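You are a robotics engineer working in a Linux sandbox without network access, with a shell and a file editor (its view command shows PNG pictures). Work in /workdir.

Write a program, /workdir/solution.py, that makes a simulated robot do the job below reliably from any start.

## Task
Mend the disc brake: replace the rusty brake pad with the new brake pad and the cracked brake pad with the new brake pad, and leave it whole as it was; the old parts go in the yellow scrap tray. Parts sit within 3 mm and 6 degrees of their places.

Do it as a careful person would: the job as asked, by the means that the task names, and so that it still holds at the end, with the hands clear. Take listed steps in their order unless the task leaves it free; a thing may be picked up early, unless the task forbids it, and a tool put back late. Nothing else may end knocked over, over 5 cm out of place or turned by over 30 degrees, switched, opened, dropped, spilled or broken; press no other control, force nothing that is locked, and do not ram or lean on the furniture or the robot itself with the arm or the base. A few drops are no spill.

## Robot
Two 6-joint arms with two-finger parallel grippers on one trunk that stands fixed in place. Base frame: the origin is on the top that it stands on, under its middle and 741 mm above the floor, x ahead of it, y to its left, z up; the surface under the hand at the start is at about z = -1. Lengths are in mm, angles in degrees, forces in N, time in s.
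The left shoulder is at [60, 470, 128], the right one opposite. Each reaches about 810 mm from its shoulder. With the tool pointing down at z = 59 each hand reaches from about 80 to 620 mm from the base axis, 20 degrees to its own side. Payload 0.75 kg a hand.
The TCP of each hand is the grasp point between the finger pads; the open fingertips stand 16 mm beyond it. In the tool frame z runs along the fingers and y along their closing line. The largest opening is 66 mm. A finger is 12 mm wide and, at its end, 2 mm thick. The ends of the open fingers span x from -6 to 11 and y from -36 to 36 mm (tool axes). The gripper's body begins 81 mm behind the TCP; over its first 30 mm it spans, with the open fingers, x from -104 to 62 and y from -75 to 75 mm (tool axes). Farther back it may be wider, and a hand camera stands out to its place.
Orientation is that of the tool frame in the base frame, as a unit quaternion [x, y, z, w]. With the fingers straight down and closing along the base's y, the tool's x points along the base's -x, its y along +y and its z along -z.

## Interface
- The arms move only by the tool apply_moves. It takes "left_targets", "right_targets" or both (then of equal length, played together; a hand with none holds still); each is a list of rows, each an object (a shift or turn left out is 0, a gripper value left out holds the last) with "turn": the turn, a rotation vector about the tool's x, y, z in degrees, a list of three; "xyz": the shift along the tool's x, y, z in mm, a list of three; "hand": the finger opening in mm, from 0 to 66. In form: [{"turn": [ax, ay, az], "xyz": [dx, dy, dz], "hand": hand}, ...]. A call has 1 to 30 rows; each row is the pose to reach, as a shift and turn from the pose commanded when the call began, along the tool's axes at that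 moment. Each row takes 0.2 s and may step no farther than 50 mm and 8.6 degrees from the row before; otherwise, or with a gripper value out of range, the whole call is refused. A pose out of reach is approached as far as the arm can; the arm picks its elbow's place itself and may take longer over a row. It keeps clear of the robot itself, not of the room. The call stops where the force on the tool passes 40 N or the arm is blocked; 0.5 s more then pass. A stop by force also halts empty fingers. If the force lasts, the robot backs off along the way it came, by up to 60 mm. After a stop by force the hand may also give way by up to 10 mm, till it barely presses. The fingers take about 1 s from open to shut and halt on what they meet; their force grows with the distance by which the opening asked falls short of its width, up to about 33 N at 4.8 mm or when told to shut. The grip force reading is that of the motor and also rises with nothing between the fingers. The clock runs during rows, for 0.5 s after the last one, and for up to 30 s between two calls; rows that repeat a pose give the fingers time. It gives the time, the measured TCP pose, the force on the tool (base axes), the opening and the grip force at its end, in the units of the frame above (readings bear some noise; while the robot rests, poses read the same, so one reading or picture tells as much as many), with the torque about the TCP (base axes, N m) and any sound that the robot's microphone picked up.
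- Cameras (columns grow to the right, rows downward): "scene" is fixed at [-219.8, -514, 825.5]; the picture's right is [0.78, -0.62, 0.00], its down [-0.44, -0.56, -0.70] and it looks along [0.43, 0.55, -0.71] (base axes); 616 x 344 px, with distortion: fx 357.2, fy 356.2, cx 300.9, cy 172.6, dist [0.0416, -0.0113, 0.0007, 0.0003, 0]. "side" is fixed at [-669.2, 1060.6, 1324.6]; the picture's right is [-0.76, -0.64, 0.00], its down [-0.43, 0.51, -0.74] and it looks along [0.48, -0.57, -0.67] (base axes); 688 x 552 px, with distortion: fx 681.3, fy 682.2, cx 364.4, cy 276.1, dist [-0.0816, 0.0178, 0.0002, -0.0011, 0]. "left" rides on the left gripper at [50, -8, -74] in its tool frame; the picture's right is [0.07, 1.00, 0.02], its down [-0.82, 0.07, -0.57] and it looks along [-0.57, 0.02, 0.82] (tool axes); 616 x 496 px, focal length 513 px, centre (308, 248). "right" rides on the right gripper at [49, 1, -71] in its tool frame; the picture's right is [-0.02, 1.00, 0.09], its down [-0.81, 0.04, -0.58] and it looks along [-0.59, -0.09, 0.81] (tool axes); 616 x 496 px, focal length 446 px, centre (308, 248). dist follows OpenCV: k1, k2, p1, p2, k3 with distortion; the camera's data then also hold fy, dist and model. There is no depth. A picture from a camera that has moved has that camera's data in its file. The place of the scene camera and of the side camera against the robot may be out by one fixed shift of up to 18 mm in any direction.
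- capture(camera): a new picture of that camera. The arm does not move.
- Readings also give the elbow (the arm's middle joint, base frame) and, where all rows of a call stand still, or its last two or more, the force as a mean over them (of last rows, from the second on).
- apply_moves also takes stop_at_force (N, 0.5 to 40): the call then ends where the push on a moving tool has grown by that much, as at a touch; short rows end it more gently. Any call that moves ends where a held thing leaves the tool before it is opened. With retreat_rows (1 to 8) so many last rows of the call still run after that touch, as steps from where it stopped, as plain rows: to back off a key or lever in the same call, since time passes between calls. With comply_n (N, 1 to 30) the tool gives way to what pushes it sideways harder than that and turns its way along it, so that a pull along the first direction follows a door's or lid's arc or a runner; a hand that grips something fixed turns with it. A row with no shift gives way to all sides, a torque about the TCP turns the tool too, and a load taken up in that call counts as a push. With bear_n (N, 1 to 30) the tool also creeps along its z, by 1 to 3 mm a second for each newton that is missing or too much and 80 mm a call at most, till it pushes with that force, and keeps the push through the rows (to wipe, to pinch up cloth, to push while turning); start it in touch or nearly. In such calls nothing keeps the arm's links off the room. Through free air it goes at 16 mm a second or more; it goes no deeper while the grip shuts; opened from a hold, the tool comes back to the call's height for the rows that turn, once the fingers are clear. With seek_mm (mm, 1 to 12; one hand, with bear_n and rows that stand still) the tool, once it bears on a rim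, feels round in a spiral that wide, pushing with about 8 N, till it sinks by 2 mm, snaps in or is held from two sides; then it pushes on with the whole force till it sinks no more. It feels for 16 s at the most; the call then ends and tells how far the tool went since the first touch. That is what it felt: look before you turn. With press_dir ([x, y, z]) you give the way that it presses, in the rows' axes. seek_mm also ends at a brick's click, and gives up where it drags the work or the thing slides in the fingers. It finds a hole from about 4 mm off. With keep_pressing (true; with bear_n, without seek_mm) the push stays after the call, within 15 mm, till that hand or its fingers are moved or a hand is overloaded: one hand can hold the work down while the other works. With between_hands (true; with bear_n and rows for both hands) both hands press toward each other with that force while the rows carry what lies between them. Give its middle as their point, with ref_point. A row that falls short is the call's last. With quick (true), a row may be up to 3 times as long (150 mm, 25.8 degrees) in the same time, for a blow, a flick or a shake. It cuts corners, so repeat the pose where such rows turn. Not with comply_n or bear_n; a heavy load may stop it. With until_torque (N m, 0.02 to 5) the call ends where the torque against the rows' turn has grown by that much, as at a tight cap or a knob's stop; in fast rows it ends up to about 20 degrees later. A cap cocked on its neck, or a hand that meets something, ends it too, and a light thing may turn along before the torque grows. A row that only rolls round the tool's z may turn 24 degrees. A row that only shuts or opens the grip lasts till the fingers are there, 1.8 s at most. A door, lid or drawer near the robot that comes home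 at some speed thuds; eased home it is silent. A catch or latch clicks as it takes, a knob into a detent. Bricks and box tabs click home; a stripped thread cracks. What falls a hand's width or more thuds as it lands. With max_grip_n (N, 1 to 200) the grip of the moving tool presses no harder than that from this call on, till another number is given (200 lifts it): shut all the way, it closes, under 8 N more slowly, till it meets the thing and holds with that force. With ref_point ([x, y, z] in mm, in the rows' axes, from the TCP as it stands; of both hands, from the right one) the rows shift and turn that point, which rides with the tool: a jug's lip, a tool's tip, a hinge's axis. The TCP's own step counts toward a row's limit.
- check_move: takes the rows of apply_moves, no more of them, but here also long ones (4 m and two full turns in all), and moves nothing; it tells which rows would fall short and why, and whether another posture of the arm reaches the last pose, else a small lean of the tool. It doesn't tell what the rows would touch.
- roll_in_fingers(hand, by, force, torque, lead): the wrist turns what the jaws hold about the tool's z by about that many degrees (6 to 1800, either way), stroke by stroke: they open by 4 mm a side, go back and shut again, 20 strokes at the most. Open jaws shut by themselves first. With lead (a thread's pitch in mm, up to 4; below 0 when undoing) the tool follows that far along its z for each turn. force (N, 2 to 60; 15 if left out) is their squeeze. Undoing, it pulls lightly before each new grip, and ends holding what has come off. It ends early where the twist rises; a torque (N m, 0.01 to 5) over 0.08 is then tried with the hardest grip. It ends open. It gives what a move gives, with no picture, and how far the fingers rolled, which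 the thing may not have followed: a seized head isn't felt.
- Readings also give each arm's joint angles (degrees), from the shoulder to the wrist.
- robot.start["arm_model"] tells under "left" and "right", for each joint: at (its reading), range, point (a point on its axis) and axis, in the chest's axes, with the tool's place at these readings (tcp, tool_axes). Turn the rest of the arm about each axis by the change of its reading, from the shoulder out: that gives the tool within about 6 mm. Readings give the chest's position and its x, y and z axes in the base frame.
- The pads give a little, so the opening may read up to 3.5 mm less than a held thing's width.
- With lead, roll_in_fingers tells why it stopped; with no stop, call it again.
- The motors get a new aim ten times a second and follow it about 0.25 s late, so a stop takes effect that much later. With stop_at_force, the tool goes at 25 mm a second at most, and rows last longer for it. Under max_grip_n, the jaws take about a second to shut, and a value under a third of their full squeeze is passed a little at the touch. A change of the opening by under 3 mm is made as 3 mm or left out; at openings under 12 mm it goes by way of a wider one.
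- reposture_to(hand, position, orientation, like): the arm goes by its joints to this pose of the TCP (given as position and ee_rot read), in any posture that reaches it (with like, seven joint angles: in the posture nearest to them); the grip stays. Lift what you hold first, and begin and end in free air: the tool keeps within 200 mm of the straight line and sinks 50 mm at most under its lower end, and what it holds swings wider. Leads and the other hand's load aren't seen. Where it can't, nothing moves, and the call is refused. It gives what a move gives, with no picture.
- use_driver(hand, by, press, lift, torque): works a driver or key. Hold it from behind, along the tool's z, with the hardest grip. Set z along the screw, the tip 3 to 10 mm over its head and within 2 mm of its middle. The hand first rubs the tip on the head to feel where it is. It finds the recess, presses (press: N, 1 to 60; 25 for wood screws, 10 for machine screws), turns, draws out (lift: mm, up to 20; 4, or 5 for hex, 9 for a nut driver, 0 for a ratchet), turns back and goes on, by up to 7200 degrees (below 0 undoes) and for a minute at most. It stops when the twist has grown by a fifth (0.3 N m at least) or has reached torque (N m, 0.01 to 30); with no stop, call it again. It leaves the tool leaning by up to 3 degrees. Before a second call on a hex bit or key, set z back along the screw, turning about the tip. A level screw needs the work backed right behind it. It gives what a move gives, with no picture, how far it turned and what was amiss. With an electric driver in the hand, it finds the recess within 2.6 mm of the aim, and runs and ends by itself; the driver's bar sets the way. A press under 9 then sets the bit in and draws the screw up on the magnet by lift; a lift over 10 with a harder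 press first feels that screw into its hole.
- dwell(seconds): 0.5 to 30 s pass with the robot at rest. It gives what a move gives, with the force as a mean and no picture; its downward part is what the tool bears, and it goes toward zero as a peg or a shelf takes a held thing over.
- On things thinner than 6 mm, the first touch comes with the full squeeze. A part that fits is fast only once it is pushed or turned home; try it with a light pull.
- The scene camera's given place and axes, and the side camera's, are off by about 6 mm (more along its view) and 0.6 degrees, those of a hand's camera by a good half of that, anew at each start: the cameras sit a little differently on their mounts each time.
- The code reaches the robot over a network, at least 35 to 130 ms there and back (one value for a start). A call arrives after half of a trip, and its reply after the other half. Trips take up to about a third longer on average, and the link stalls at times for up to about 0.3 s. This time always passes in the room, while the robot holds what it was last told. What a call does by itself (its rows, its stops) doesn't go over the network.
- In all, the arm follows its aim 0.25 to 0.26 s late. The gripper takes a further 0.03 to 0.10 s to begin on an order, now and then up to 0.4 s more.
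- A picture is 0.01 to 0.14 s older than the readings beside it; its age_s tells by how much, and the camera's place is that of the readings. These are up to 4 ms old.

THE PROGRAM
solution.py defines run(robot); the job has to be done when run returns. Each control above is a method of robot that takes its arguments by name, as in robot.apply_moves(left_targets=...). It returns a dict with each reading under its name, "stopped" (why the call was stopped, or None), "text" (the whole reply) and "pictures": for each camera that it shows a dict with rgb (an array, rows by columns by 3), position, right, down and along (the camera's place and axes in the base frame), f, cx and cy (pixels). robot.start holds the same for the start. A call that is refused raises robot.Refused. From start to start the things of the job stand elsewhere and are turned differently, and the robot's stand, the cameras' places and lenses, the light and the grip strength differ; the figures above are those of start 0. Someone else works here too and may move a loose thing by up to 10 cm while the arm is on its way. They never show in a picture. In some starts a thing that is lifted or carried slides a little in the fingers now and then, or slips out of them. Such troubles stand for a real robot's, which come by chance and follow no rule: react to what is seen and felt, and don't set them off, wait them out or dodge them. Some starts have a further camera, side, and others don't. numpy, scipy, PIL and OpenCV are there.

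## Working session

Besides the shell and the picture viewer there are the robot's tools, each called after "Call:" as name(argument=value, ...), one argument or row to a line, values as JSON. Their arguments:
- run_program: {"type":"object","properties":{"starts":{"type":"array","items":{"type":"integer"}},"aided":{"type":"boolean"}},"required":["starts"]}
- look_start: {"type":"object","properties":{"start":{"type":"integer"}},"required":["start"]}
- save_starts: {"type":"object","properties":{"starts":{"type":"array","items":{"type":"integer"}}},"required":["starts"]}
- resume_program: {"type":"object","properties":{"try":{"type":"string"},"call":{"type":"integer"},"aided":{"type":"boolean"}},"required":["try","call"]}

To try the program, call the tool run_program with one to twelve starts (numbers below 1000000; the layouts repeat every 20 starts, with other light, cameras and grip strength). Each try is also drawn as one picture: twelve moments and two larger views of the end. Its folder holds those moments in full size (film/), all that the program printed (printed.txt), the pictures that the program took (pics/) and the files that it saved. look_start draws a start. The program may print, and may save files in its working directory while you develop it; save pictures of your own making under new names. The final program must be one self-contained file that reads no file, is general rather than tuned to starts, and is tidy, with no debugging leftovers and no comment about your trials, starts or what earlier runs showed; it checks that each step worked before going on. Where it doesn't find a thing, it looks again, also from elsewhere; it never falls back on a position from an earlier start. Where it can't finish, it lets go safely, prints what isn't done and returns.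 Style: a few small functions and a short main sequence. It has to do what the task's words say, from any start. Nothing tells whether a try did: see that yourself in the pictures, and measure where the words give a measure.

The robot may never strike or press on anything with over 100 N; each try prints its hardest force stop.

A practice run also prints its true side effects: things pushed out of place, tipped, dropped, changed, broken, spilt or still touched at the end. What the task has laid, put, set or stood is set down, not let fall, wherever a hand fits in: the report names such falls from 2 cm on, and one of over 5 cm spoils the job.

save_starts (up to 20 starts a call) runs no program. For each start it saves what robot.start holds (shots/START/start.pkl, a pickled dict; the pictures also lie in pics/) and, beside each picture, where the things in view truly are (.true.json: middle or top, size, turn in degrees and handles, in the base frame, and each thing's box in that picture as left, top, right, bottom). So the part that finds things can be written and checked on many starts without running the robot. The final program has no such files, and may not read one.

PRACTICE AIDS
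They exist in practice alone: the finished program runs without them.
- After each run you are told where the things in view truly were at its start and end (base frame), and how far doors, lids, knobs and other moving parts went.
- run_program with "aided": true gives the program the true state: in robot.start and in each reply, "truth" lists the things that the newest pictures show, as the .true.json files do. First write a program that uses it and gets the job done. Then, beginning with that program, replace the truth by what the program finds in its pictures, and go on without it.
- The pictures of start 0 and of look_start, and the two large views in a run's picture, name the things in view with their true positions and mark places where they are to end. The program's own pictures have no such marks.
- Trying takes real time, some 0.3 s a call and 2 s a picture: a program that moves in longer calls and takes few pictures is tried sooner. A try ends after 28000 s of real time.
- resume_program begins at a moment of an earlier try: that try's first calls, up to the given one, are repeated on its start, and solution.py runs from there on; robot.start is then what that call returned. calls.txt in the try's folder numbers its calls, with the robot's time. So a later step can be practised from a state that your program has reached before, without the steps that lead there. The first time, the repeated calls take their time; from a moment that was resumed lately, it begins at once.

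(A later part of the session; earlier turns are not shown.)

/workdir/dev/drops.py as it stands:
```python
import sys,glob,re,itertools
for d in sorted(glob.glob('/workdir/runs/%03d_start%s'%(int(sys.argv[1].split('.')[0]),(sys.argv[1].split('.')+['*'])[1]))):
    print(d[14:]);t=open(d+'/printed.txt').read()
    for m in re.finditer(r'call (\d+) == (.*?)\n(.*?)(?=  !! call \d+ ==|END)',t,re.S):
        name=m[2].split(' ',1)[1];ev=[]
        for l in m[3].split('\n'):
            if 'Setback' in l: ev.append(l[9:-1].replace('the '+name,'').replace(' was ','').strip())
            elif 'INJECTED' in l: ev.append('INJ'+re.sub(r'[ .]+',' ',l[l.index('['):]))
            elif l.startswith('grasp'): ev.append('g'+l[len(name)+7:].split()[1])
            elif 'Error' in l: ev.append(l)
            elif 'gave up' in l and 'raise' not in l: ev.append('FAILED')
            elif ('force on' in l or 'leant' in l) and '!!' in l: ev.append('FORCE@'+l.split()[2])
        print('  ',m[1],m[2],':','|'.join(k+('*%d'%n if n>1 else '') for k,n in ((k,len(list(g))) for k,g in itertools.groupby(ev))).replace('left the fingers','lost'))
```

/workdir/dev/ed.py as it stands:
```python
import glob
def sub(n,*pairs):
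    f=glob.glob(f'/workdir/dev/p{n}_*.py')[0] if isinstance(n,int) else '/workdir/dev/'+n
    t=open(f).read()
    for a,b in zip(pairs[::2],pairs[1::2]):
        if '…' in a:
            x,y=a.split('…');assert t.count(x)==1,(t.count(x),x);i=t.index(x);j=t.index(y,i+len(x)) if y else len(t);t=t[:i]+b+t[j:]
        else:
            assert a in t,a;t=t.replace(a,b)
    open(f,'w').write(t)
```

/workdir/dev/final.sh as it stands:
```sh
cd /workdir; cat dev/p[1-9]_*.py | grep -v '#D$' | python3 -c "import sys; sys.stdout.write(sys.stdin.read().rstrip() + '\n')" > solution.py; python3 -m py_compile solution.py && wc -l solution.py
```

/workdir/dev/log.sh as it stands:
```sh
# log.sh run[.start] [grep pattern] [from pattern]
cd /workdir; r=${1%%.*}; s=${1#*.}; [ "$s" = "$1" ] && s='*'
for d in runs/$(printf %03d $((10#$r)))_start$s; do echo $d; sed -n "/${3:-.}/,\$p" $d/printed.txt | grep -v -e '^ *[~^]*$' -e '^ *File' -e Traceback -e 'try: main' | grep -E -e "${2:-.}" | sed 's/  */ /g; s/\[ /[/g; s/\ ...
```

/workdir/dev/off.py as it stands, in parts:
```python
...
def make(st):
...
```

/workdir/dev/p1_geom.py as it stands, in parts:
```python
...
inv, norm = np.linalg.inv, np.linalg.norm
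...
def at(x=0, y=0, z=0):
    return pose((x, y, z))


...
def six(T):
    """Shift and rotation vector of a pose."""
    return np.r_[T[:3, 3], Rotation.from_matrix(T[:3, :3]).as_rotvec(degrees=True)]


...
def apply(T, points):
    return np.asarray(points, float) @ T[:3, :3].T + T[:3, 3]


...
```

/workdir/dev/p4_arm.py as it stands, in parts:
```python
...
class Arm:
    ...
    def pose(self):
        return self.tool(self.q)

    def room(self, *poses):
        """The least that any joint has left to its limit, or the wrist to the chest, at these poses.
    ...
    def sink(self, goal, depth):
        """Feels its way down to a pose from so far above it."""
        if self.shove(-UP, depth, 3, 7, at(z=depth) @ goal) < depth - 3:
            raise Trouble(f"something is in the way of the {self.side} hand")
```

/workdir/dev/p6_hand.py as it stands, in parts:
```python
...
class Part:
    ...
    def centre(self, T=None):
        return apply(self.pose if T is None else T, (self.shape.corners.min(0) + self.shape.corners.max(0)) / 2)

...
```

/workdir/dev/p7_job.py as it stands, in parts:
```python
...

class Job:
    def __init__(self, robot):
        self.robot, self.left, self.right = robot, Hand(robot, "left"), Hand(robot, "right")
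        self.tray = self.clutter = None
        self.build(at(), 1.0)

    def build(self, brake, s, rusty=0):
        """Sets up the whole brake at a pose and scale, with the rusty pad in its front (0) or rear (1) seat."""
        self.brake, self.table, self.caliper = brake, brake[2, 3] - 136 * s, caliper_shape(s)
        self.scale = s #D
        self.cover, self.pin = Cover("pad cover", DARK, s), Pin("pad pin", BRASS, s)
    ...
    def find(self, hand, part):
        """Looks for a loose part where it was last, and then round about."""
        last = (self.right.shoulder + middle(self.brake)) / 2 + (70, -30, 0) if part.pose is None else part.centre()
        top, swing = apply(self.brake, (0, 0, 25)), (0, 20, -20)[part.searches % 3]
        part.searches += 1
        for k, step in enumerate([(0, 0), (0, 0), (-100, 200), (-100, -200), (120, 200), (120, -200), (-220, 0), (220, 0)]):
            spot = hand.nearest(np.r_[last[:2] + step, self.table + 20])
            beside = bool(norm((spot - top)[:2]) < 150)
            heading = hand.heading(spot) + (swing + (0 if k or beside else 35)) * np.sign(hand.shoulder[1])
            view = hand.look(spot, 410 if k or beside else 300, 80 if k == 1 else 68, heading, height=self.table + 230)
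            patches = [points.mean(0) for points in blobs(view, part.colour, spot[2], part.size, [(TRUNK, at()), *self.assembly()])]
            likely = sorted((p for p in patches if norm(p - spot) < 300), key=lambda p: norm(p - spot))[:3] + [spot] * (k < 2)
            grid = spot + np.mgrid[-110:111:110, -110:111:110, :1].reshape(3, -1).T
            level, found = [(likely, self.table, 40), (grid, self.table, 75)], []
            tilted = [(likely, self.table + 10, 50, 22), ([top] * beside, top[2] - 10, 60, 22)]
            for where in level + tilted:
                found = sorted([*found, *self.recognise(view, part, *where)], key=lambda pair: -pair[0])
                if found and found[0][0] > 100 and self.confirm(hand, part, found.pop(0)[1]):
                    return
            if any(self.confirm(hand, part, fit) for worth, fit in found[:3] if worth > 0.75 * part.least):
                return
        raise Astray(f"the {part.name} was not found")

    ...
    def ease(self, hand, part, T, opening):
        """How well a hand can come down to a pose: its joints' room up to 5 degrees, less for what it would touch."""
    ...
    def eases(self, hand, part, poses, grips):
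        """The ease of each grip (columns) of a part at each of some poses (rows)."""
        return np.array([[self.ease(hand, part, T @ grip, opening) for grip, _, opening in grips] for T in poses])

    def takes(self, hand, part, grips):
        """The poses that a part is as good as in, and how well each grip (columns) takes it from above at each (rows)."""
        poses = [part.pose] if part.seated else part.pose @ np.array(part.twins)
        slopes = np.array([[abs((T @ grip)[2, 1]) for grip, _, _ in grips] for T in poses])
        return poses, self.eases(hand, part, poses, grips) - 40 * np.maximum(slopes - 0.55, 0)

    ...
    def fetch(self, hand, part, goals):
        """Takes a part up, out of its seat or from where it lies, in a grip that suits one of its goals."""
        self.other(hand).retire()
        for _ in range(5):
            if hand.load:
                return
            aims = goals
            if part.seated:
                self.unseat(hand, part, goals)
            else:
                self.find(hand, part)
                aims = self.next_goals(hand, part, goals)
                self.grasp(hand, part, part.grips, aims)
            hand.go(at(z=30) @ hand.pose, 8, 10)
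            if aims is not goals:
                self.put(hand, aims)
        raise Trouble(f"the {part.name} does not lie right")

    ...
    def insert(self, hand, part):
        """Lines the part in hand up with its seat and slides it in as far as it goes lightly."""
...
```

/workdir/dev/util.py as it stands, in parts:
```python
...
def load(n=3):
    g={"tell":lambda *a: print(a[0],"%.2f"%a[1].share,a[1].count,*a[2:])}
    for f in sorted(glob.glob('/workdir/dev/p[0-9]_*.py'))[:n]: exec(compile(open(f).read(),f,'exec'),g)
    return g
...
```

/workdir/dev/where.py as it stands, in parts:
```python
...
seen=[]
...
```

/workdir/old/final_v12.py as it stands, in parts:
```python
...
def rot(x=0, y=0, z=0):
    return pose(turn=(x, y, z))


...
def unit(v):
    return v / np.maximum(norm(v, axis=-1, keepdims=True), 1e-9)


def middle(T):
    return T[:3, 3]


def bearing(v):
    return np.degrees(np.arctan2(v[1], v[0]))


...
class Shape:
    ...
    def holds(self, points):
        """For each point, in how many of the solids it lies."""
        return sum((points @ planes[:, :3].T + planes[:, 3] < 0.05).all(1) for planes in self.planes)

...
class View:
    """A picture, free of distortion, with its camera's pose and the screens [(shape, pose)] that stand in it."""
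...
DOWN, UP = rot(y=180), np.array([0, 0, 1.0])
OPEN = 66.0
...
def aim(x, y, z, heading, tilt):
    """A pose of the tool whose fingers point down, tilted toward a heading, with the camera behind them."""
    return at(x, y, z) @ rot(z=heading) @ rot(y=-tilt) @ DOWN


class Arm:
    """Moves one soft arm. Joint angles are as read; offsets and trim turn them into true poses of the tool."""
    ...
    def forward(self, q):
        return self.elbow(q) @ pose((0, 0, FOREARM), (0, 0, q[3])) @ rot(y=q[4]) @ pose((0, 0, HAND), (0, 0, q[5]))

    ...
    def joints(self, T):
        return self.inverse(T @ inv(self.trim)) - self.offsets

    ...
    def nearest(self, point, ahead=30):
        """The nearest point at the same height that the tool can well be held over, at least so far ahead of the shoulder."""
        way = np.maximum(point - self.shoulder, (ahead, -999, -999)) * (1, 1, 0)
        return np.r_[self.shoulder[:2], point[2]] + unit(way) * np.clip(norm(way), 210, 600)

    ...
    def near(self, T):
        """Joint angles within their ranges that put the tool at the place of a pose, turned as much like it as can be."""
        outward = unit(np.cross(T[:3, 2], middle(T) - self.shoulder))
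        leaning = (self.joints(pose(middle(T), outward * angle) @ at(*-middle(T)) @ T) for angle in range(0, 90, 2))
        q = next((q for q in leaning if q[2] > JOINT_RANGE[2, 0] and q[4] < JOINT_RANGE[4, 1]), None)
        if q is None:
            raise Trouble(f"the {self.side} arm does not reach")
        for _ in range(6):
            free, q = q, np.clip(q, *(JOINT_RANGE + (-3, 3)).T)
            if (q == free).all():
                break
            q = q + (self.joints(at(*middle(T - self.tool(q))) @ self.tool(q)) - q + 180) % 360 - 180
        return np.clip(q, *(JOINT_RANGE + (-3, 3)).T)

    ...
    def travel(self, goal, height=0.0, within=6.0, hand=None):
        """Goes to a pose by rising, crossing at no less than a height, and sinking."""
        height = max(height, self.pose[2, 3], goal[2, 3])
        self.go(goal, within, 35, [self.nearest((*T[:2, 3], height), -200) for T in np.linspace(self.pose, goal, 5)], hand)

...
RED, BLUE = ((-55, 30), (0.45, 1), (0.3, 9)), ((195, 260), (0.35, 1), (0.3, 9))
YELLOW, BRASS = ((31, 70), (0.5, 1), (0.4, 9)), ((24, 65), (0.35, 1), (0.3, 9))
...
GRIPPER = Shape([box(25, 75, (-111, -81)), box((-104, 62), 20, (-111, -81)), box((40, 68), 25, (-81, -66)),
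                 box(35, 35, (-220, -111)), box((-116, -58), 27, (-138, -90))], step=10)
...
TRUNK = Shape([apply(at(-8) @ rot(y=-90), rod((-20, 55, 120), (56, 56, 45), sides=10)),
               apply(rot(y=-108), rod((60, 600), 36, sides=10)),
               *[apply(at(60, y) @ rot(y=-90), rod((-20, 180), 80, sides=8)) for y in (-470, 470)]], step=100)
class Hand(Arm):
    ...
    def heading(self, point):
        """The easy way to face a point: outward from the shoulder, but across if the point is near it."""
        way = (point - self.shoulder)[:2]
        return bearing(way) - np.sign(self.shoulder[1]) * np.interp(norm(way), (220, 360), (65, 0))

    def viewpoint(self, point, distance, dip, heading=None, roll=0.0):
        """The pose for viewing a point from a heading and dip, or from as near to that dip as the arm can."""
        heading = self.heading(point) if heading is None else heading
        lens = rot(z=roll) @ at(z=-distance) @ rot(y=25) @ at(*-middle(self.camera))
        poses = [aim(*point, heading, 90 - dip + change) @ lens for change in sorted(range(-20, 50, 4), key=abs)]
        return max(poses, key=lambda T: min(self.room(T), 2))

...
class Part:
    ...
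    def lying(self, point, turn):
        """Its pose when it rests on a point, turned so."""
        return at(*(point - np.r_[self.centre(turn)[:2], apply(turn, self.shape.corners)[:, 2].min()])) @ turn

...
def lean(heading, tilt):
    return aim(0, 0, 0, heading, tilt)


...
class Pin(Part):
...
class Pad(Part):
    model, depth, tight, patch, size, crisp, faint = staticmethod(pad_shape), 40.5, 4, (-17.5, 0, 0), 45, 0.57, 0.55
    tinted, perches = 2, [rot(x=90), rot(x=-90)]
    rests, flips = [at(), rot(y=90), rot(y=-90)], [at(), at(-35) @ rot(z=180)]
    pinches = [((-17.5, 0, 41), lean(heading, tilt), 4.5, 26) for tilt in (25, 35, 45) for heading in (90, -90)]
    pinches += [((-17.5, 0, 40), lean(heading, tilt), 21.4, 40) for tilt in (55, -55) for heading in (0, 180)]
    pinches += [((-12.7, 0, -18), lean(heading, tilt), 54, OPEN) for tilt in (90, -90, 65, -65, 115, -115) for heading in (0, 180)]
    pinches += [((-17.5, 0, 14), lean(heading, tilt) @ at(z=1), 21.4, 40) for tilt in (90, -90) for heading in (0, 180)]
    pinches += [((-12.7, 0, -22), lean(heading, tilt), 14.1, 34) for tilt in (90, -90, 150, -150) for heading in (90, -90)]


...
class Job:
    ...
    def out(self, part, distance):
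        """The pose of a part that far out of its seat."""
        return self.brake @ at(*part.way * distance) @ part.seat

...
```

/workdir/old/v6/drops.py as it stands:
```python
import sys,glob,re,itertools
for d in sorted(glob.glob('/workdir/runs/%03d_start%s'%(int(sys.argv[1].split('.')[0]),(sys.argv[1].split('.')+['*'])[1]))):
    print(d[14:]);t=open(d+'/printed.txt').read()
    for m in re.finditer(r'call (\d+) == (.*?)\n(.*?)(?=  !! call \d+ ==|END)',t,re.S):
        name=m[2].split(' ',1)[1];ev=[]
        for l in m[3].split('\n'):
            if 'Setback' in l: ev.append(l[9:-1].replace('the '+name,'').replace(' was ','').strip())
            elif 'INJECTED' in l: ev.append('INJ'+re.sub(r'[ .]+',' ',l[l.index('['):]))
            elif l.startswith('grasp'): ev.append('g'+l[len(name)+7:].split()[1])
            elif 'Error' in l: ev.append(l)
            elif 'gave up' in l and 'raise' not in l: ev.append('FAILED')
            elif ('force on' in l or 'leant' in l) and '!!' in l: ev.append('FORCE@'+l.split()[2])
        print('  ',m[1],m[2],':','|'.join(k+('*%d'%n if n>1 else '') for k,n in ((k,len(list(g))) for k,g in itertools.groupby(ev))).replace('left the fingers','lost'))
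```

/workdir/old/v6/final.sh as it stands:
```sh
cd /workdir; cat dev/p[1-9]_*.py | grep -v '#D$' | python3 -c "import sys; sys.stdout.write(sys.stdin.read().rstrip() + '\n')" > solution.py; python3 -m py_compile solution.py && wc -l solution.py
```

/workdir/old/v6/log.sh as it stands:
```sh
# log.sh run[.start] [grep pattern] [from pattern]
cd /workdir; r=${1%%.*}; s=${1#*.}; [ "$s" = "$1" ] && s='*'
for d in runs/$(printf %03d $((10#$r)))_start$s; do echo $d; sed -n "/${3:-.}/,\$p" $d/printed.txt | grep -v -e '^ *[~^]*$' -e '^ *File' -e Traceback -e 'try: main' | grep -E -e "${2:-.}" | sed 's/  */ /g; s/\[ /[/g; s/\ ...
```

```bash
cd /workdir && bash dev/final.sh && python3 dev/drops.py 57 | sed 's/ drop new rear pad ://; s/|lost//; s/something is in the way of/WAY/g; s/does not lie right/NLR/g' | cut -c1-300; for s in 1030 1034; do bash dev/log.sh 57.$s '^grasp|Setback|^tray|!!' 'grasp rusty' | head -44 | cut -c1-125; done
```

```text
1333 solution.py
057_start1020
   347 INJ[205 -39 294 ]|g11|g7
   447 INJ[ 209 -188 306 ]|g1
   509 INJ[206 -48 306 ]|not found*3|has moved|not found*2|is out of reach|not found|g4|missed|is out of reach*2|FAILED
057_start1022
   315 INJ[ 307 -409 284 ]|g7
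   350 INJ[ 287 -216 278 ]|g7
   407 INJ[ 256 -176 266 ]|g9
   452 INJ[ 279 -125 259 ]|g1
   506 INJ[ 306 -189 278 ]|the right armstopped*2|is out of reach*2|g22
057_start1023
   309 INJ[ 349 -116 292 ]|g1
   348 INJ[359 -72 281 ]|is out of reach*5|not found|is out of reach*5|FAILED
057_start1030
057_start1034
057_start1038
   331 INJ[ 294 -134 299 ]|is out of reach|WAY the left hand*3|g19|the left armstopped*2|g7|FORCE@674|the left armstopped|has turned in the fingers|FORCE@735|WAY the left hand*3|FAILED
runs/057_start1030
grasp rusty pad 0 1 5 off [-0 0.2 2 0.1 0.2 0.3] opening 3.8 4.5
tray [174.4 272.5] [182.9 147.7] 89
tray [174.8 271] [175.2 147.4] 89
 !! go left [2.2 -0.9 -3.1] 0.2669494237818452
grasp cracked pad 0 0 5 off [4.3 1.3 4.6 0.1 0.9 -0.3] opening 3.8 4.5
tray [174.2 272.3] [182.5 147.9] 89
Setback: the left arm does not reach.
tray [174.4 272.5] [182.8 148] 89
Setback: the left arm does not reach.
tray [174.2 272.5] [183 147.5] 89
grasp cracked pad 0 0 5 off [1.2 1.7 4.6 0 0.4 -0.6] opening 3.8 4.5
tray [174.5 272.4] [183 147.5] 89
Setback: the left arm does not reach.
tray [174.4 272.6] [182.8 148.1] 89
Setback: the left arm does not reach.
tray [174.5 272.7] [182.9 147.6] 89
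grasp cracked pad 0 0 5 off [2.2 4.9 1.5 -1.3 0.4 -0.7] opening 3.8 4.5
tray [174.6 272.2] [182.7 147.8] 89
Setback: the left arm does not reach.
tray [174.6 272.4] [182.7 147.8] 89
Setback: the left arm does not reach.
tray [174.7 272.4] [182.6 147.7] 89
grasp cracked pad 0 0 5 off [2.7 3.8 1 -0.7 0.4 -0.5] opening 3.8 4.5
tray [174.8 272.5] [182.8 147.7] 89
Setback: the left arm does not reach.
tray [174.6 272.4] [182.8 147.9] 89
Setback: the left arm does not reach.
tray [174.7 272.4] [182.6 147.9] 89
Setback: the cracked pad was not found.
Setback: the cracked pad is out of reach.
grasp cracked pad 0 0 5 off [2.6 6.1 0.1 -0.8 0.6 -0.9] opening 3.8 4.5
tray [174.6 272.4] [183 147.6] 89
Setback: the left arm does not reach.
tray [174.7 272.7] [182.7 148] 89
Setback: the left arm does not reach.
runs/057_start1034
grasp rusty pad 0 1 5 off [0.3 0.3 1.5 -0.3 0.2 0.1] opening 3.5 4.3
tray [197.3 277.7] [159.9 167.8] 7
tray [197.6 276.7] [159.2 160.7] 7
grasp cracked pad 0 0 5 off [3 0.5 0.1 -0.2 0.8 0.2] opening 3.5 4.3
tray [197.4 277.6] [160 167.5] 8
Setback: the left arm does not reach.
tray [197 277.8] [159.7 167.2] 7
Setback: the left arm does not reach.
tray [197.2 277.6] [159.8 167.9] 7
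Setback: the cracked pad is out of reach.
Setback: the cracked pad was not found.
 !! call 411 stopped in row 12 (left hand): the force on the tool passed its limit at 48 N (the reading 
 !! slack 411 [48 7.2]
Setback: the left arm was stopped.
 !! call 420 stopped in row 17 (left hand): the force on the tool passed its limit at 40 N (the reading 
 !! slack 420 [46.9 7.3]
Setback: the left arm was stopped.
 !! go left [-0.1 1.2 28.2] 4.3154002462178
Setback: the cracked pad was not found.
Setback: the cracked pad was not found.
Setback: the cracked pad is out of reach.
Setback: the cracked pad was not found.
grasp cracked pad 0 1 5 off [-0.5 -1 1.3 -0.1 0.1 0.1] opening 3.5 4.3
tray [95.2 291.9] [165.8 165.1] 8
tray [94.7 289.1] [160.4 166.9] 7
Setback: the left arm does not reach.
tray [94.8 288.9] [160.9 167] 7
Setback: the left arm does not reach.
```

```bash
cd /workdir && cat dev/where.py | head -20; for s in 1020 1023 1038 1022; do python3 - <<E
import pickle,numpy as np
L,F=pickle.load(open('runs/057_start$s/log.pkl','rb')); seen=[]; print('\n$s')
for e in L:
    for t in e['r'].get('truth') or []:
        if t['name'] in('new brake pad','pad cover','scrap tray') and e['n']>270:
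            c=np.array(t['centre'])
            if all(np.linalg.norm(c-x)>8 for x in seen): seen.append(c); print(e['n'],t['name'].split()[-1],c.astype(int),int(t['yaw']),t['tilt'],end=' | ')
E
done
```

```text
import pickle,sys
r,s=sys.argv[1].split('.');name=sys.argv[2];a,b=map(int,sys.argv[3:5])
LOG,_=pickle.load(open(f'/workdir/runs/{int(r):03d}_start{s}/log.pkl','rb'))
seen=[]
for e in LOG:
    if a<=e['n']<=b:
        for t in e['r'].get('truth') or []:
            if name in t['name'] and 'centre' in t:
                k=t['centre']+[t['yaw']/3,t['tilt']/3]
                if not any(max(abs(x-y) for x,y in zip(k,o))<4 for o in seen[-2:]):
                    seen.append(k); print(e['n'],t['centre'],'yaw',t['yaw'],'tilt',t['tilt'],t['foot_top_z'])

1020
271 pad [ 168 -274   54] -79 0 | 271 pad [ 224 -263   54] -79 0 | 271 cover [ 428 -394   15] 179 0 | 271 tray [113 256  16] -76 0 | 347 pad [ 226 -262   83] -79 0 | 348 pad [ 188 -142  255] 20 23 | 349 pad [188 -34 249] 101 1 | 350 pad [287  71  27] -165 88 | 351 pad [312  58   6] 115 90 | 408 pad [313  59  36] 115 90 | 409 pad [ 349 -309  106] 120 93 | 410 pad [ 349 -308   78] 120 93 | 411 pad [ 352 -307   20] 121 93 | 413 pad [ 350 -308   11] 121 93 | 447 pad [ 353 -305   33] 121 87 | 448 pad [ 238 -195  251] 134 10 | 449 pad [ 227 -186  251] 137 14 | 450 pad [ 185 -375   32] -105 85 | 451 pad [ 201 -416    6] 62 90 | 509 pad [ 169 -272   82] -79 0 | 510 pad [ 167 -153  254] 19 25 | 511 pad [198 -51 249] 100 1 | 512 pad [ 481 -449   19] -161 91 | 512 cover [ 424 -476   15] -177 0 | 513 pad [ 473 -460    6] -149 90 | 513 cover [ 415 -475   15] -176 0 | 
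1023
271 pad [ 281 -236   46] -86 0 | 271 pad [ 339 -232   46] -86 0 | 271 cover [ 406 -407    7] 179 0 | 271 tray [292 294   9] -94 0 | 309 pad [ 282 -235   75] -86 0 | 310 pad [ 300 -172  247] 9 25 | 311 pad [ 351 -124  242] 85 1 | 312 pad [ 396 -405   23] -6 64 | 312 cover [ 409 -452    7] -170 0 | 313 pad [ 394 -420   16] -7 66 | 313 cover [ 413 -476    7] -164 0 | 348 pad [ 340 -231   75] -86 0 | 349 pad [ 321 -153  252] 11 29 | 350 pad [345 -65 245] 120 0 | 351 pad [355 -50  50] 116 19 | 352 pad [385 -37   9] 119 90 | 
1038
271 pad [ 195 -373   49] -94 0 | 271 pad [ 231 -392   49] -96 0 | 271 cover [ 429 -393    8] -179 0 | 271 tray [283 164  10] -104 0 | 331 pad [ 232 -392   79] -96 0 | 332 pad [ 239 -258  254] -1 24 | 333 pad [ 281 -133  249] 89 1 | 334 pad [316 157  21] -74 110 | 335 pad [303 169  18] -72 107 | 447 pad [299 177  18] -76 107 | 447 tray [280 174  10] -108 0 | 476 pad [300 206  18] -67 107 | 476 tray [281 200  10] -99 0 | 521 pad [299 209  44] -68 107 | 522 pad [310  55 194] -1 126 | 523 pad [275 -94 240] 87 3 | 524 pad [ 270 -122  244] 86 2 | 531 pad [ 264 -122  208] 85 1 | 553 pad [ 261 -111  197] 81 5 | 554 pad [ 262 -103  232] 86 2 | 558 pad [275 124 307] 84 83 | 559 pad [228 292 291] 22 121 | 561 pad [250 224 285] 38 123 | 563 pad [295 170 288] 37 123 | 565 pad [241 330 290] 12 121 | 567 pad [244 255 287] 41 124 | 569 pad [292 202 287] 40 123 | 571 pad [246 342 291] 4 121 | 573 pad [237 266 289] 33 123 | 575 pad [265 204 290] 37 123 | 577 pad [277 206  77] 34 90 | 578 pad [266 201  80] 31 89 | 579 pad [278 204  18] 33 89 | 580 pad [268 200  20] 31 90 | 638 pad [281 197  49] 31 90 | 639 pad [273 -54 246] 77 8 | 641 pad [ 277 -120  201] 80 5 | 676 pad [ 276 -128  201] 75 11 | 677 pad [ 278 -130  220] 75 14 | 678 pad [ 279 -125  211] 76 13 | 679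 pad [ 279 -128  232] 74 15 | 681 pad [ 283 -125  241] 75 16 | 700 pad [ 237 -131  159] 84 70 | 701 pad [ 257 -126  187] 82 31 | 704 pad [ 293 -112  205] 85 30 | 705 pad [ 289 -118  169] 84 51 | 706 pad [ 279 -117  189] 82 55 | 707 pad [ 269 -121  190] 82 52 | 715 pad [232 318 308] 11 6 | 716 pad [231 347 309] 6 6 | 718 pad [227 266 295] 37 4 | 719 pad [229 283 313] 38 3 | 721 pad [256 214 308] 38 4 | 723 pad [276 201 101] 33 3 | 724 pad [284 203 119] 32 2 | 725 pad [280 194  57] 29 15 | 726 pad [280 203  58] 28 17 | 740 pad [284 199  41] 32 29 | 741 pad [302 175   7] 35 90 | 830 pad [313 174   7] 38 90 | 830 tray [291 199  10] -95 0 | 
1022
271 pad [ 118 -339   47] -105 0 | 271 pad [ 172 -353   47] -105 0 | 271 cover [ 408 -422   10] -180 0 | 271 tray [270 185  10] -110 0 | 315 pad [ 120 -337   79] -105 0 | 316 pad [ 177 -353  265] -53 73 | 317 pad [ 224 -392  249] 2 37 | 318 pad [ 297 -394  249] 25 29 | 319 pad [ 192 -508   41] 78 6 | 320 pad [ 243 -521    1] 78 90 | 350 pad [ 246 -520   29] 78 90 | 351 pad [ 268 -311  242] 52 28 | 352 pad [ 287 -229  237] 58 2 | 353 pad [ 388 -294    4] 70 90 | 407 pad [ 388 -289   24] 70 91 | 408 pad [ 279 -210  234] 68 19 | 409 pad [ 257 -185  235] 79 1 | 410 pad [ 249 -362    1] -163 101 | 452 pad [ 254 -361   31] -162 100 | 453 pad [ 258 -221  245] 121 60 | 454 pad [ 247 -119  235] 68 3 | 457 pad [-117 -330   34] 153 63 | 458 pad [-135 -310    1] -148 90 | 506 pad [ 172 -355   76] -105 0 | 507 pad [ 227 -258  240] -7 28 | 508 pad [ 305 -191  234] 74 1 | 509 pad [ 204 -506   42] 52 58 | 510 pad [ 191 -524   20] -82 90 | 662 pad [-134 -312   30] -148 90 | 
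```

```bash
cd /workdir && bash dev/log.sh 57.1023 'confirm.*fill|Setback|INJ|^grasp' 'INJ' | head -14 | cut -c1-150;  bash dev/log.sh 57.1020 'confirm.*fill|Setback|INJ|^grasp|close ' '509 ==' | awk '{sub(/confirm \[[^]]*\]/,"conf"); print}' | head -60 | cut -c1-120
```

```text
runs/057_start1023
 !! call 313 INJECTED new rear pad [349 -116 292.]
Setback: the new rear pad left the fingers.
330 confirm [-0.1 0.1 -0.2 0 -0.1 0.1] share 0.79 400 fill 0.96 133 [348.7 -233.8 45] [0 -0 1.]
grasp new rear pad 0 1 5 off [1.1 0.2 1.3 -0 0.2 0.1] opening 3.6 4.5
 !! call 352 INJECTED new rear pad [359 -72 281.]
Setback: the new rear pad left the fingers.
369 confirm [-0.2 -0.6 0.1 0 -1.5 -0.5] share 0.70 678 fill 0.85 156 [397.1 -40.1 10.3] [1 -0 -0.]
Setback: the new rear pad is out of reach.
385 confirm [0.2 -1.4 0.1 3.2 1.7 1.6] share 0.32 620 fill 0.00 0 [276 25.4 137] [0.1 0.9 -0.5]
387 confirm [-2.3 2.1 -0.2 1.2 -0.6 -1.5] share 0.29 626 fill 0.06 0 [566.6 223.6 36.4] [0.8 -0 0.6]
389 confirm [0.2 -1.4 -0 0.1 -0.2 -0.9] share 0.38 644 fill 0.09 0 [537.4 232.5 24.2] [0.9 0.5 0]
393 confirm [-0.2 -0.5 0 1.1 0.5 1.3] share 0.37 654 fill 0.00 0 [277.9 36.7 146.7] [-0 -1 -0.1]
395 confirm [-1.2 -0.3 -0.2 0.5 1.2 -1.9] share 0.35 635 fill 0.10 0 [536.6 232.1 26.2] [0.8 0.6 0.1]
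runs/057_start1020
 !! call 513 INJECTED new rear pad [206 -48 306.]
Setback: the new rear pad left the fingers.
530 conf share 0.36 473 fill 0.64 0 [237.4 -64.6 36.2] [-0 -0.7 0.7]
536 conf share 0.61 521 fill 0.00 0 [78.4 40.4 27.2] [-0.2 1 -0]
541 conf share 0.17 623 fill 0.08 0 [194.6 -150.9 28.4] [0.5 -0.8 -0.2]
543 conf share 0.37 483 fill 0.43 0 [169.4 -141.1 4.1] [0.5 0.9 0]
547 conf share 0.14 603 fill 0.03 0 [309.3 235.7 72.7] [0.5 0.2 0.8]
551 conf share 0.29 552 fill 0.01 0 [192.1 -151.7 35] [0.4 0.9 -0.3]
553 conf share 0.65 621 fill 0.51 69 [470.8 -461.8 5.4] [1 0 0.1]
555 conf share 0.66 579 fill 0.51 69 [470.5 -461.8 5.7] [1 0 0.1]
Setback: the new rear pad was not found.
575 conf share 0.28 628 fill 0.96 0 [230.9 52.2 37.9] [-0 1 -0.]
577 conf share 0.53 437 fill 0.86 0 [231.1 29.2 29] [-0.2 -1 0.1]
579 conf share 0.53 466 fill 0.95 0 [230.1 14.6 20.6] [-0.3 1 0.1]
581 conf share 0.44 390 fill 0.91 0 [208 -87.3 48.5] [-0.8 0.6 -0]
583 conf share 0.35 471 fill 0.93 0 [204.4 -106.3 19.3] [-1 -0 0.]
585 conf share 0.61 365 fill 0.81 44 [242.9 -83.6 16.4] [0.3 -1 -0.1]
589 conf share 0.38 423 fill 0.66 0 [227.9 10.7 30.8] [0 -0.2 1]
591 conf share 0.77 127 fill 0.86 0 [185.1 -5.9 9.4] [-1 -0 0.3]
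593 conf share 0.47 584 fill 0.84 0 [226.3 32.9 28.2] [-0.3 0.9 -0.3]
595 conf share 0.26 623 fill 0.77 0 [250.1 -58 30.6] [-0 -1 -0.3]
597 conf share 0.47 375 fill 0.92 0 [206.2 -86.7 48.1] [-0.8 0.6 0]
601 conf share 0.34 324 fill 0.52 0 [164.5 121.9 -0.2] [0.4 0.9 -0]
603 conf share 0.50 466 fill 0.71 0 [112.8 134 17.6] [-0.4 -0.9 -0]
607 conf share 0.00 0 fill 0.00 0 [196.7 -421.4 5.5] [-1 -0 -0.]
609 conf share 0.14 406 fill 0.98 0 [242.7 -77 45.7] [0.2 -0 1]
613 conf share 0.60 351 fill 0.59 35 [163.1 130.5 15.5] [0.5 0.9 0.2]
615 conf share 0.65 545 fill 0.37 0 [320.8 282.4 97.7] [0.1 0.1 1]
617 conf share 0.70 254 fill 0.68 50 [159.2 130.2 -2.9] [-0.5 0.9 -0.1]
621 conf share 0.68 301 fill 0.86 77 [244.8 -61.1 21.9] [0.1 1 -0.2]
623 conf share 0.34 111 fill 0.76 0 [202.8 -15.4 4.6] [-1 -0.1 -0]
627 conf share 0.15 424 fill 0.94 0 [130.1 -103.9 59.7] [-0.2 -0.2 1]
629 conf share 0.32 622 fill 0.38 0 [108.7 -98.5 9.6] [-0 1 0.]
631 conf share 0.39 381 fill 0.81 0 [142.8 24.3 35] [-0 -1 -0.2]
635 conf share 0.58 368 fill 0.75 54 [224.6 -22.3 48.6] [-0 -0 1.]
637 conf share 0.17 608 fill 0.01 0 [228.2 34.9 28.4] [0.4 -0.9 -0.1]
Setback: the new rear pad was not found.
653 conf share 0.34 410 fill 0.22 0 [179.2 -65.8 43.3] [0.1 -0.9 -0.4]
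655 conf share 0.62 406 fill 0.53 33 [178.8 -82.7 57.4] [0.1 0.1 1]
657 conf share 0.38 394 fill 0.32 0 [179.3 -78.3 71] [0.1 -0.3 0.9]
661 conf share 0.20 537 fill 0.00 0 [124.7 -63 228] [0 -0.2 1]
667 conf share 0.48 389 fill 0.57 0 [197.1 -146.6 3.1] [-0.4 -0.9 -0.1]
673 conf share 0.51 352 fill 0.60 0 [184.8 -146.3 -2.5] [-0.5 0.9 0]
675 conf share 0.22 591 fill 0.09 0 [194.2 -147.5 23.7] [0.5 -0.9 -0.1]
677 conf share 0.34 358 fill 0.44 0 [185 -101.8 48] [-0 0.1 1]
679 conf share 0.19 495 fill 0.30 0 [227.4 -136.2 13.7] [0.5 -0.8 -0.3]
683 conf share 0.63 360 fill 0.72 58 [86.7 56.2 13.9] [0.4 0.9 -0.2]
Setback: the new rear pad was not found.
704 conf share 0.22 611 fill 0.65 0 [104 -80.4 16.9] [0 -1 -0.1]
706 conf share 0.28 627 fill 0.07 0 [90 42.1 182.1] [0.1 1 -0.1]
710 conf share 0.66 501 fill 0.57 62 [147.7 143.4 25.2] [-0.4 -0.9 0.2]
 close 0.0 0.23214285714285715 [149.4 146.5 37.2]
Setback: the new rear pad has moved.
730 conf share 0.54 412 fill 0.70 0 [158.4 126.3 10.4] [0.4 0.9 -0.1]
732 conf share 0.57 398 fill 0.91 61 [223.1 48.9 28.9] [0.3 -1 -0.1]
734 conf share 0.35 540 fill 0.29 0 [337 196.5 77.7] [-0.9 0.5 0]
738 conf share 0.36 310 fill 0.00 0 [160.9 116 -16.2] [0.4 0.9 0.3]
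740 conf share 0.59 474 fill 0.53 46 [163.4 129.4 12.8] [0.4 0.9 -0]
742 conf share 0.33 409 fill 0.94 0 [126.6 99 0.5] [-1 -0 -0.]
```

```bash
cd /workdir && bash dev/log.sh 57.1020 '.' '509 ==' | grep -A2 -E '\[4[67][0-9]\.?[0-9]* -4[56]|\[(19|20)[0-9]\.?[0-9]* -4[012]' | awk '{sub(/confirm \[[^]]*\]/,"conf"); sub(/recognise \[[^]]*\]/,"rec"); print}' | grep -E ' -4[0-9][0-9]|both' | head -24 | cut -c1-130; cat dev/fits.py | head -30; cat > /tmp/g5.py <<'E'
import sys; sys.path.insert(0,'/workdir/dev')
from off import *
job,th,s=make(3); job.pin.seated=False; job.pin.pose=at(350,-300,0); p=job.new[0]
for o in job.old: o.seated=False
L,F=pickle.load(open('runs/057_start1023/log.pkl','rb'))
p.pose=[f for f in F if f['at']==369][-1]['X']; print(six(inv(job.brake)@p.pose), (inv(job.brake)@p.pose)[:3,2]*100, apply(inv(job.brake),p.centre()))
print(job.takes(job.right,p,p.grips)[1]); print(np.array([job.right.room(p.pose@g) for g,_,_ in p.grips]))
E
python3 /tmp/g5.py
```

```text
549 rec share 0.67 351 fill 0.81 new rear pad 40 0 merit 72 [468.3 -462.1 5.6] [1 -0 0.]
549 rec share 0.57 308 fill 0.51 new rear pad 40 0 merit 16 [486 -425.4 15.9] [-0.9 -0.2 0.2]
549 rec share 0.73 376 fill 0.83 new rear pad 50 22 merit 86 [476.8 -466 -7] [1 0 -0.]
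549 rec share 0.64 331 fill 0.51 new rear pad 50 22 merit 27 [495.5 -431.8 4.9] [-0.8 -0.6 0.3]
549 rec share 0.60 412 fill 0.51 new rear pad 50 22 merit 27 [464.1 -455.3 5.4] [-0.8 -0.6 0.1]
553 rec share 0.63 621 fill 0.50 new rear pad 40 0 merit 61 [470.1 -462.7 7.5] [1 0 0.]
553 conf share 0.65 621 fill 0.51 69 [470.8 -461.8 5.4] [1 0 0.1]
 both 0.52
555 rec share 0.65 621 fill 0.51 new rear pad 40 0 merit 68 [469.8 -462.7 7.8] [1 0 0.]
555 conf share 0.66 579 fill 0.51 69 [470.5 -461.8 5.7] [1 0 0.1]
 both 0.54
605 rec share 0.71 534 fill 0.88 new rear pad 40 0 merit 123 [196.6 -420.2 6.5] [-1 -0 -0.]
607 conf share 0.00 0 fill 0.00 0 [196.7 -421.4 5.5] [-1 -0 -0.]
 both 0.71
import sys;sys.path.insert(0,'dev')
from util import *
# fits.py run cols scale [what or picture numbers...]   (scale>1.4: crops round the fit)
d=rundir(sys.argv[1]);k=float(sys.argv[3]);sel=sys.argv[4:]
L,F=pickle.load(open(d+'/log.pkl','rb'));ims=[];lab=[]
files=dict(zip([e['n'] for e in L if e['name']=='capture'],sorted((f for f in glob.glob(d+'/pics/*.png') if '/000_' not in f),key=lambda f:int(f.split('/')[-1].split('_')[0]))))
for f in F:
    if not f['n'] or (sel and f['what'] not in sel and str(f['n']) not in sel):continue
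    im=cv2.imread(files[f['n']])[...,::-1]
    im=cv2.resize(im,None,fx=k,fy=k,interpolation=cv2.INTER_AREA if k<1 else cv2.INTER_CUBIC).copy()
    px=(f['px']+.5)*k-.5
    for u,v in px: cv2.circle(im,(int(round(u)),int(round(v))),0,(0,255,0),-1)
    if k>1.4 and len(px):
        c=np.clip(px.mean(0),200,np.array(im.shape[1::-1])-200).astype(int);im=im[c[1]-200:c[1]+200,c[0]-200:c[0]+200]
    ims.append(im);lab.append(f"{f['n']} {f['what']} {f['share']:.2f}")
tile(ims,cols=int(sys.argv[2]),labels=lab)
[  73.  -76. -105. -115.  -24. -112.] [91. 42. -3.] [  79.  -73. -118.]
[[ -31.  -31.  -31.  -31.  -31.  -31.  -13.  -19.  -19.  -13.  -13. -136. -145.  -13.  -13.  -86.  -79.  -13.  -13. -175. -181.  -13.  -13.  -49.  -31.  -13.  -31.  -31.  -31.  -31.  -31.  -31.
   -31.  -31.]]
[-49. -23. -45. -23. -39. -23. -36. -19. -19. -37. -45.  24.  13. -45. -40.  -6.  -6. -40. -21.  26.  25. -20. -44.  17.  12. -44. -23.   9.   9. -23.  15.   0.  -1.  15.]
```

```bash
cd /workdir/dev && cat > /tmp/e.py <<'E'
from ed import sub
sub(4,'''        outward = unit(np.cross(T[:3, 2], middle(T) - self.shoulder))
''','''        way = middle(T) - self.shoulder
        outward = unit(np.cross(T[:3, 2] if T[:3, 2] @ way > 0 else -UP, way))
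''')
sub(6,'''[((-17.5, 0, 14), lean(heading, tilt) @ at(z=1), 21.4, 40) for tilt''','''[((-17.5, 0, z), lean(heading, tilt) @ at(z=1), 21.4, 40) for z in (14, 42) for tilt''')
sub(7,'''        for k, step in enumerate([(0, 0), (0, 0), (-100, 200), (-100, -200), (120, 200), (120, -200), (-220, 0), (220, 0)]):
''','''        for k, step in enumerate(SEARCH * (1, -np.sign(hand.shoulder[1]))):
''','''

class Job:''','''SEARCH = np.array([(0, 0), (0, 0), (-100, 200), (-100, -200), (120, 200), (120, -200), (-220, 0), (220, 0), (0, -400), (220, -400)])


class Job:''')
E
PYTHONPATH=. python3 /tmp/e.py && bash final.sh && cd .. && sed -n 1,9p dev/p7_job.py && cat > /tmp/g6.py <<'E'
import sys,importlib.util,collections; sys.path.insert(0,'/workdir/dev')
from off import *
spec=importlib.util.spec_from_file_location('O','/workdir/old/final_v12.py'); O=importlib.util.module_from_spec(spec); spec.loader.exec_module(O)
rng=np.random.default_rng(0); C=collections.defaultdict(list)
def trial(job,side,A,B,h,name):
    for tag,M in (('old',O),('new',S)):
        a=M.Arm(job.robot,side); a.lag*=0; got=[]
        def send(path,hand=None):
            got.append(np.array([a.q,*path])); a.q=path[-1]; return True
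        a.send=send
        try: a.q=a.near(A); a.travel(B,h)
        except M.Trouble: C[name,tag].append((999,0,0,0)); continue
        P=got[0]; d=abs(np.diff(P,axis=0)).max()
        hits=sum(np.count_nonzero(sh.holds(apply(inv(X)@a.forward(q),GRIPPER.points[::3]))) for q in P[::2] for sh,X in [(TRUNK,at()),(job.caliper,job.brake)])
        C[name,tag].append((d,len(P),hits>0,max(a.forward(q)[2,2] for q in P)>-0.2))
for st in range(20):
    job,th,s=make(st); R,L=job.right,job.left; tb=job.table
    for h in (R,L): h.camera=inv(h.pose)@View(job.robot.start['pictures'][h.side]).pose
    t=next(t for t in th if t['name']=='scrap tray'); tray=at(*t['centre'][:2],tb+4)@rot(z=t['yaw']+90)
    ret={h:aim(*h.shoulder+(160,-190*np.sign(h.shoulder[1]),200),-50*np.sign(h.shoulder[1]),10) for h in (R,L)}
    job.pin.seated=False; job.pin.pose=at(380,-510,0)
    for side,p in zip((1,-1),job.old):
        goals=[p.lying(apply(tray,(31*side,-14*k,0)),rot(z=bearing(tray[:,0])+90*k)@rot(y=sl)@rot(z=f)) for k in (1,-1) for sl in (90,45) for f in (0,180)]
        r=job.takes(L,p,p.grips[:6])[1][0]; g=p.grips[int(np.argmax(r-.8*np.arange(6)))][0]
        T=max([G@g for G in goals],key=lambda T:job.ease(L,p,T,OPEN)-.01*abs(L.joints(T)[3::2]).sum())
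        V=L.viewpoint(middle(tray),420,72)
        trial(job,'left',at(z=75)@p.pose@g,V,tb+300,'pad>look'); trial(job,'left',V,at(z=70)@T,tb+200,'look>tray'); trial(job,'left',at(z=15)@T@at(z=-35),V,tb+300,'tray>look'); p.seated=False
    for p in (job.pin,job.old[0]):
        V=[ret[L]]+[L.viewpoint(apply(job.brake,p.mouth),240,dip,bearing(job.brake[:,0])+hd) for hd,dip in p.angles]+[ret[L]]
        for A,B in zip(V,V[1:]): trial(job,'left',A,B,0,'side')
    for k in range(6):
        p=[Pin('pin',BRASS,s),Pad('pad',BLUE,s)][k%2]
        while True:
            xy=rng.uniform((-140,-400),(180,30))
            if not(abs(xy[0])<70 and abs(xy[1])<125): break
        pt=apply(job.brake,(*xy,-136*s)); p.pose=p.lying(pt,rot(z=rng.uniform(0,360))@p.rests[-1])
        V=R.viewpoint(R.nearest(pt),330,60,R.heading(R.nearest(pt))+45); e=job.eases(R,p,[p.pose],p.grips)[0]
        for i in rng.permutation(np.flatnonzero(e>0))[:2]:
            T=at(z=35)@p.pose@p.grips[i][0]
            trial(job,'right',V,T,tb+220,'grasp'); trial(job,'right',T,ret[R],0,'away')
for k in sorted(C):
    a=np.array(C[k]); print(k,len(a),'raise',(a[:,0]==999).sum(),'flip',((a[:,0]>90)&(a[:,0]<999)).sum(),'>25',(a[:,0]>25).sum(),'rows',a[:,1].mean().round(),'hits',a[:,2].sum(),'flat',a[:,3].sum())
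E
timeout 570 python3 /tmp/g6.py
```

```text
1335 solution.py
# ---------------------------------------------------------------- the job

HARD = -12  # poses with less ease are not tried
FIRM = 34  # N, the hardest push or pull, of which the joints' friction takes some
SEARCH = np.array([(0, 0), (0, 0), (-100, 200), (-100, -200), (120, 200), (120, -200), (-220, 0), (220, 0), (0, -400), (220, -400)])


class Job:
    def __init__(self, robot):
('away', 'new') 217 raise 0 flip 0 >25 0 rows 26.0 hits 0.0 flat 0.0
('away', 'old') 217 raise 0 flip 0 >25 0 rows 17.0 hits 0.0 flat 0.0
('grasp', 'new') 217 raise 0 flip 0 >25 0 rows 24.0 hits 0.0 flat 0.0
('grasp', 'old') 217 raise 0 flip 0 >25 0 rows 18.0 hits 0.0 flat 0.0
('look>tray', 'new') 40 raise 0 flip 0 >25 0 rows 20.0 hits 0.0 flat 0.0
('look>tray', 'old') 40 raise 0 flip 0 >25 0 rows 13.0 hits 0.0 flat 0.0
('pad>look', 'new') 40 raise 0 flip 0 >25 0 rows 16.0 hits 0.0 flat 0.0
('pad>look', 'old') 40 raise 0 flip 0 >25 0 rows 13.0 hits 0.0 flat 0.0
('side', 'new') 120 raise 0 flip 0 >25 0 rows 15.0 hits 0.0 flat 0.0
('side', 'old') 120 raise 0 flip 0 >25 0 rows 13.0 hits 0.0 flat 0.0
('tray>look', 'new') 40 raise 0 flip 0 >25 0 rows 21.0 hits 0.0 flat 0.0
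('tray>look', 'old') 40 raise 0 flip 0 >25 0 rows 14.0 hits 0.0 flat 0.0
```

```bash
cd /workdir && cat > /tmp/g7.py <<'E'
import sys,importlib.util,collections; sys.path.insert(0,'/workdir/dev')
from off import *
spec=importlib.util.spec_from_file_location('O','/workdir/old/final_v12.py'); O=importlib.util.module_from_spec(spec); spec.loader.exec_module(O)
job,th,s=make(14); p=job.pin; p.seated=False; R=job.right
seen=np.array([106.2,12.7,92.6,-51.1,83.4,12.3]); out=[]
for roll in range(-60,61,10):
    X=p.lying(np.array([111,-49,job.table]),rot(z=-60)@p.rests[0]@rot(x=roll))
    for i,(g,_,o) in enumerate(p.grips):
        e=O.Job.ease(job,R,p,X@g,o); res=[]
        for M in (O,S):
            a=M.Arm(job.robot,'right'); a.lag*=0; got=[]; a.q=np.array([69.,-1,96,5,83,-67])
            def send(path,hand=None): got.append(np.array(path)); a.q=path[-1]; return True
            a.send=send
            try: a.travel(at(z=35)@X@g,job.table+220)
            except M.Trouble: res+=[999,0]; continue
            d=abs(got[0]-seen).max(1); res+=[d.min(),d.argmin()+1]
        out.append((*res,roll,i,e,*R.joints(X@g)))
for r in sorted(out)[:8]: print(np.array(r))
E
python3 /tmp/g7.py
```

```text
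[   3.   11.   27.    8.   50.    3.  -13.   95.   20.  138. -144.   40.  101.]
[   3.   10.   47.    8.   30.    3.  -13.   86.   14.  133. -164.   12.  121.]
[   3.   11.   40.    8.   40.    3.  -12.   91.   17.  136. -149.   25.  106.]
[   5.   12.   26.    8.   50.    9.  -13.   97.   22.  133. -139.   38.   97.]
[   6.   11.   39.    8.   40.    9.  -84.   93.   19.  131. -141.   24.  100.]
[   6.   10.   31.    8.   50.   15.  -13.   89.   18.  147. -155.   44.  108.]
[   7.    9.   48.    7.   40.   15.  -14.   84.   13.  145. -163.   29.  116.]
[   7.   12.   19.    9.   60.    3.  -13.   99.   26.  139. -141.   54.   98.]
```

```bash
cd /workdir && bash dev/final.sh && wc -l solution.py && python3 -c "import solution" && ls old && cat dev/brief.sh
```

```text
1335 solution.py
1335 solution.py
final_v10.py
final_v11.py
final_v12.py
p1_geom.py
p2_shapes.py
p3_vision.py
p4_arm.py
util.py
v10
v11
v12
v3
v4
v5
v6
v7
v8
v9
# brief.sh run[.start]: only what is out of the ordinary
bash /workdir/dev/log.sh $1 'Setback|!! [cg]|Trouble|Error|Not done|END' | grep -v -E '!! call [0-9]+ (pop|snap) *$' | sed 's/stopped in row . //; s/; the comman[a-z ]*//; s/time_s.*/SHORT/' | cut -c1-130 | awk '{if(/^runs/){n=0; printf "\n%s: ", substr($0,6)} else if(++n<44) printf "%s| ", $0}' | sed 's/ !! call [0-9]* ([a-z]* hand): the arm was blocked[^|]*|/B/g'; echo
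```

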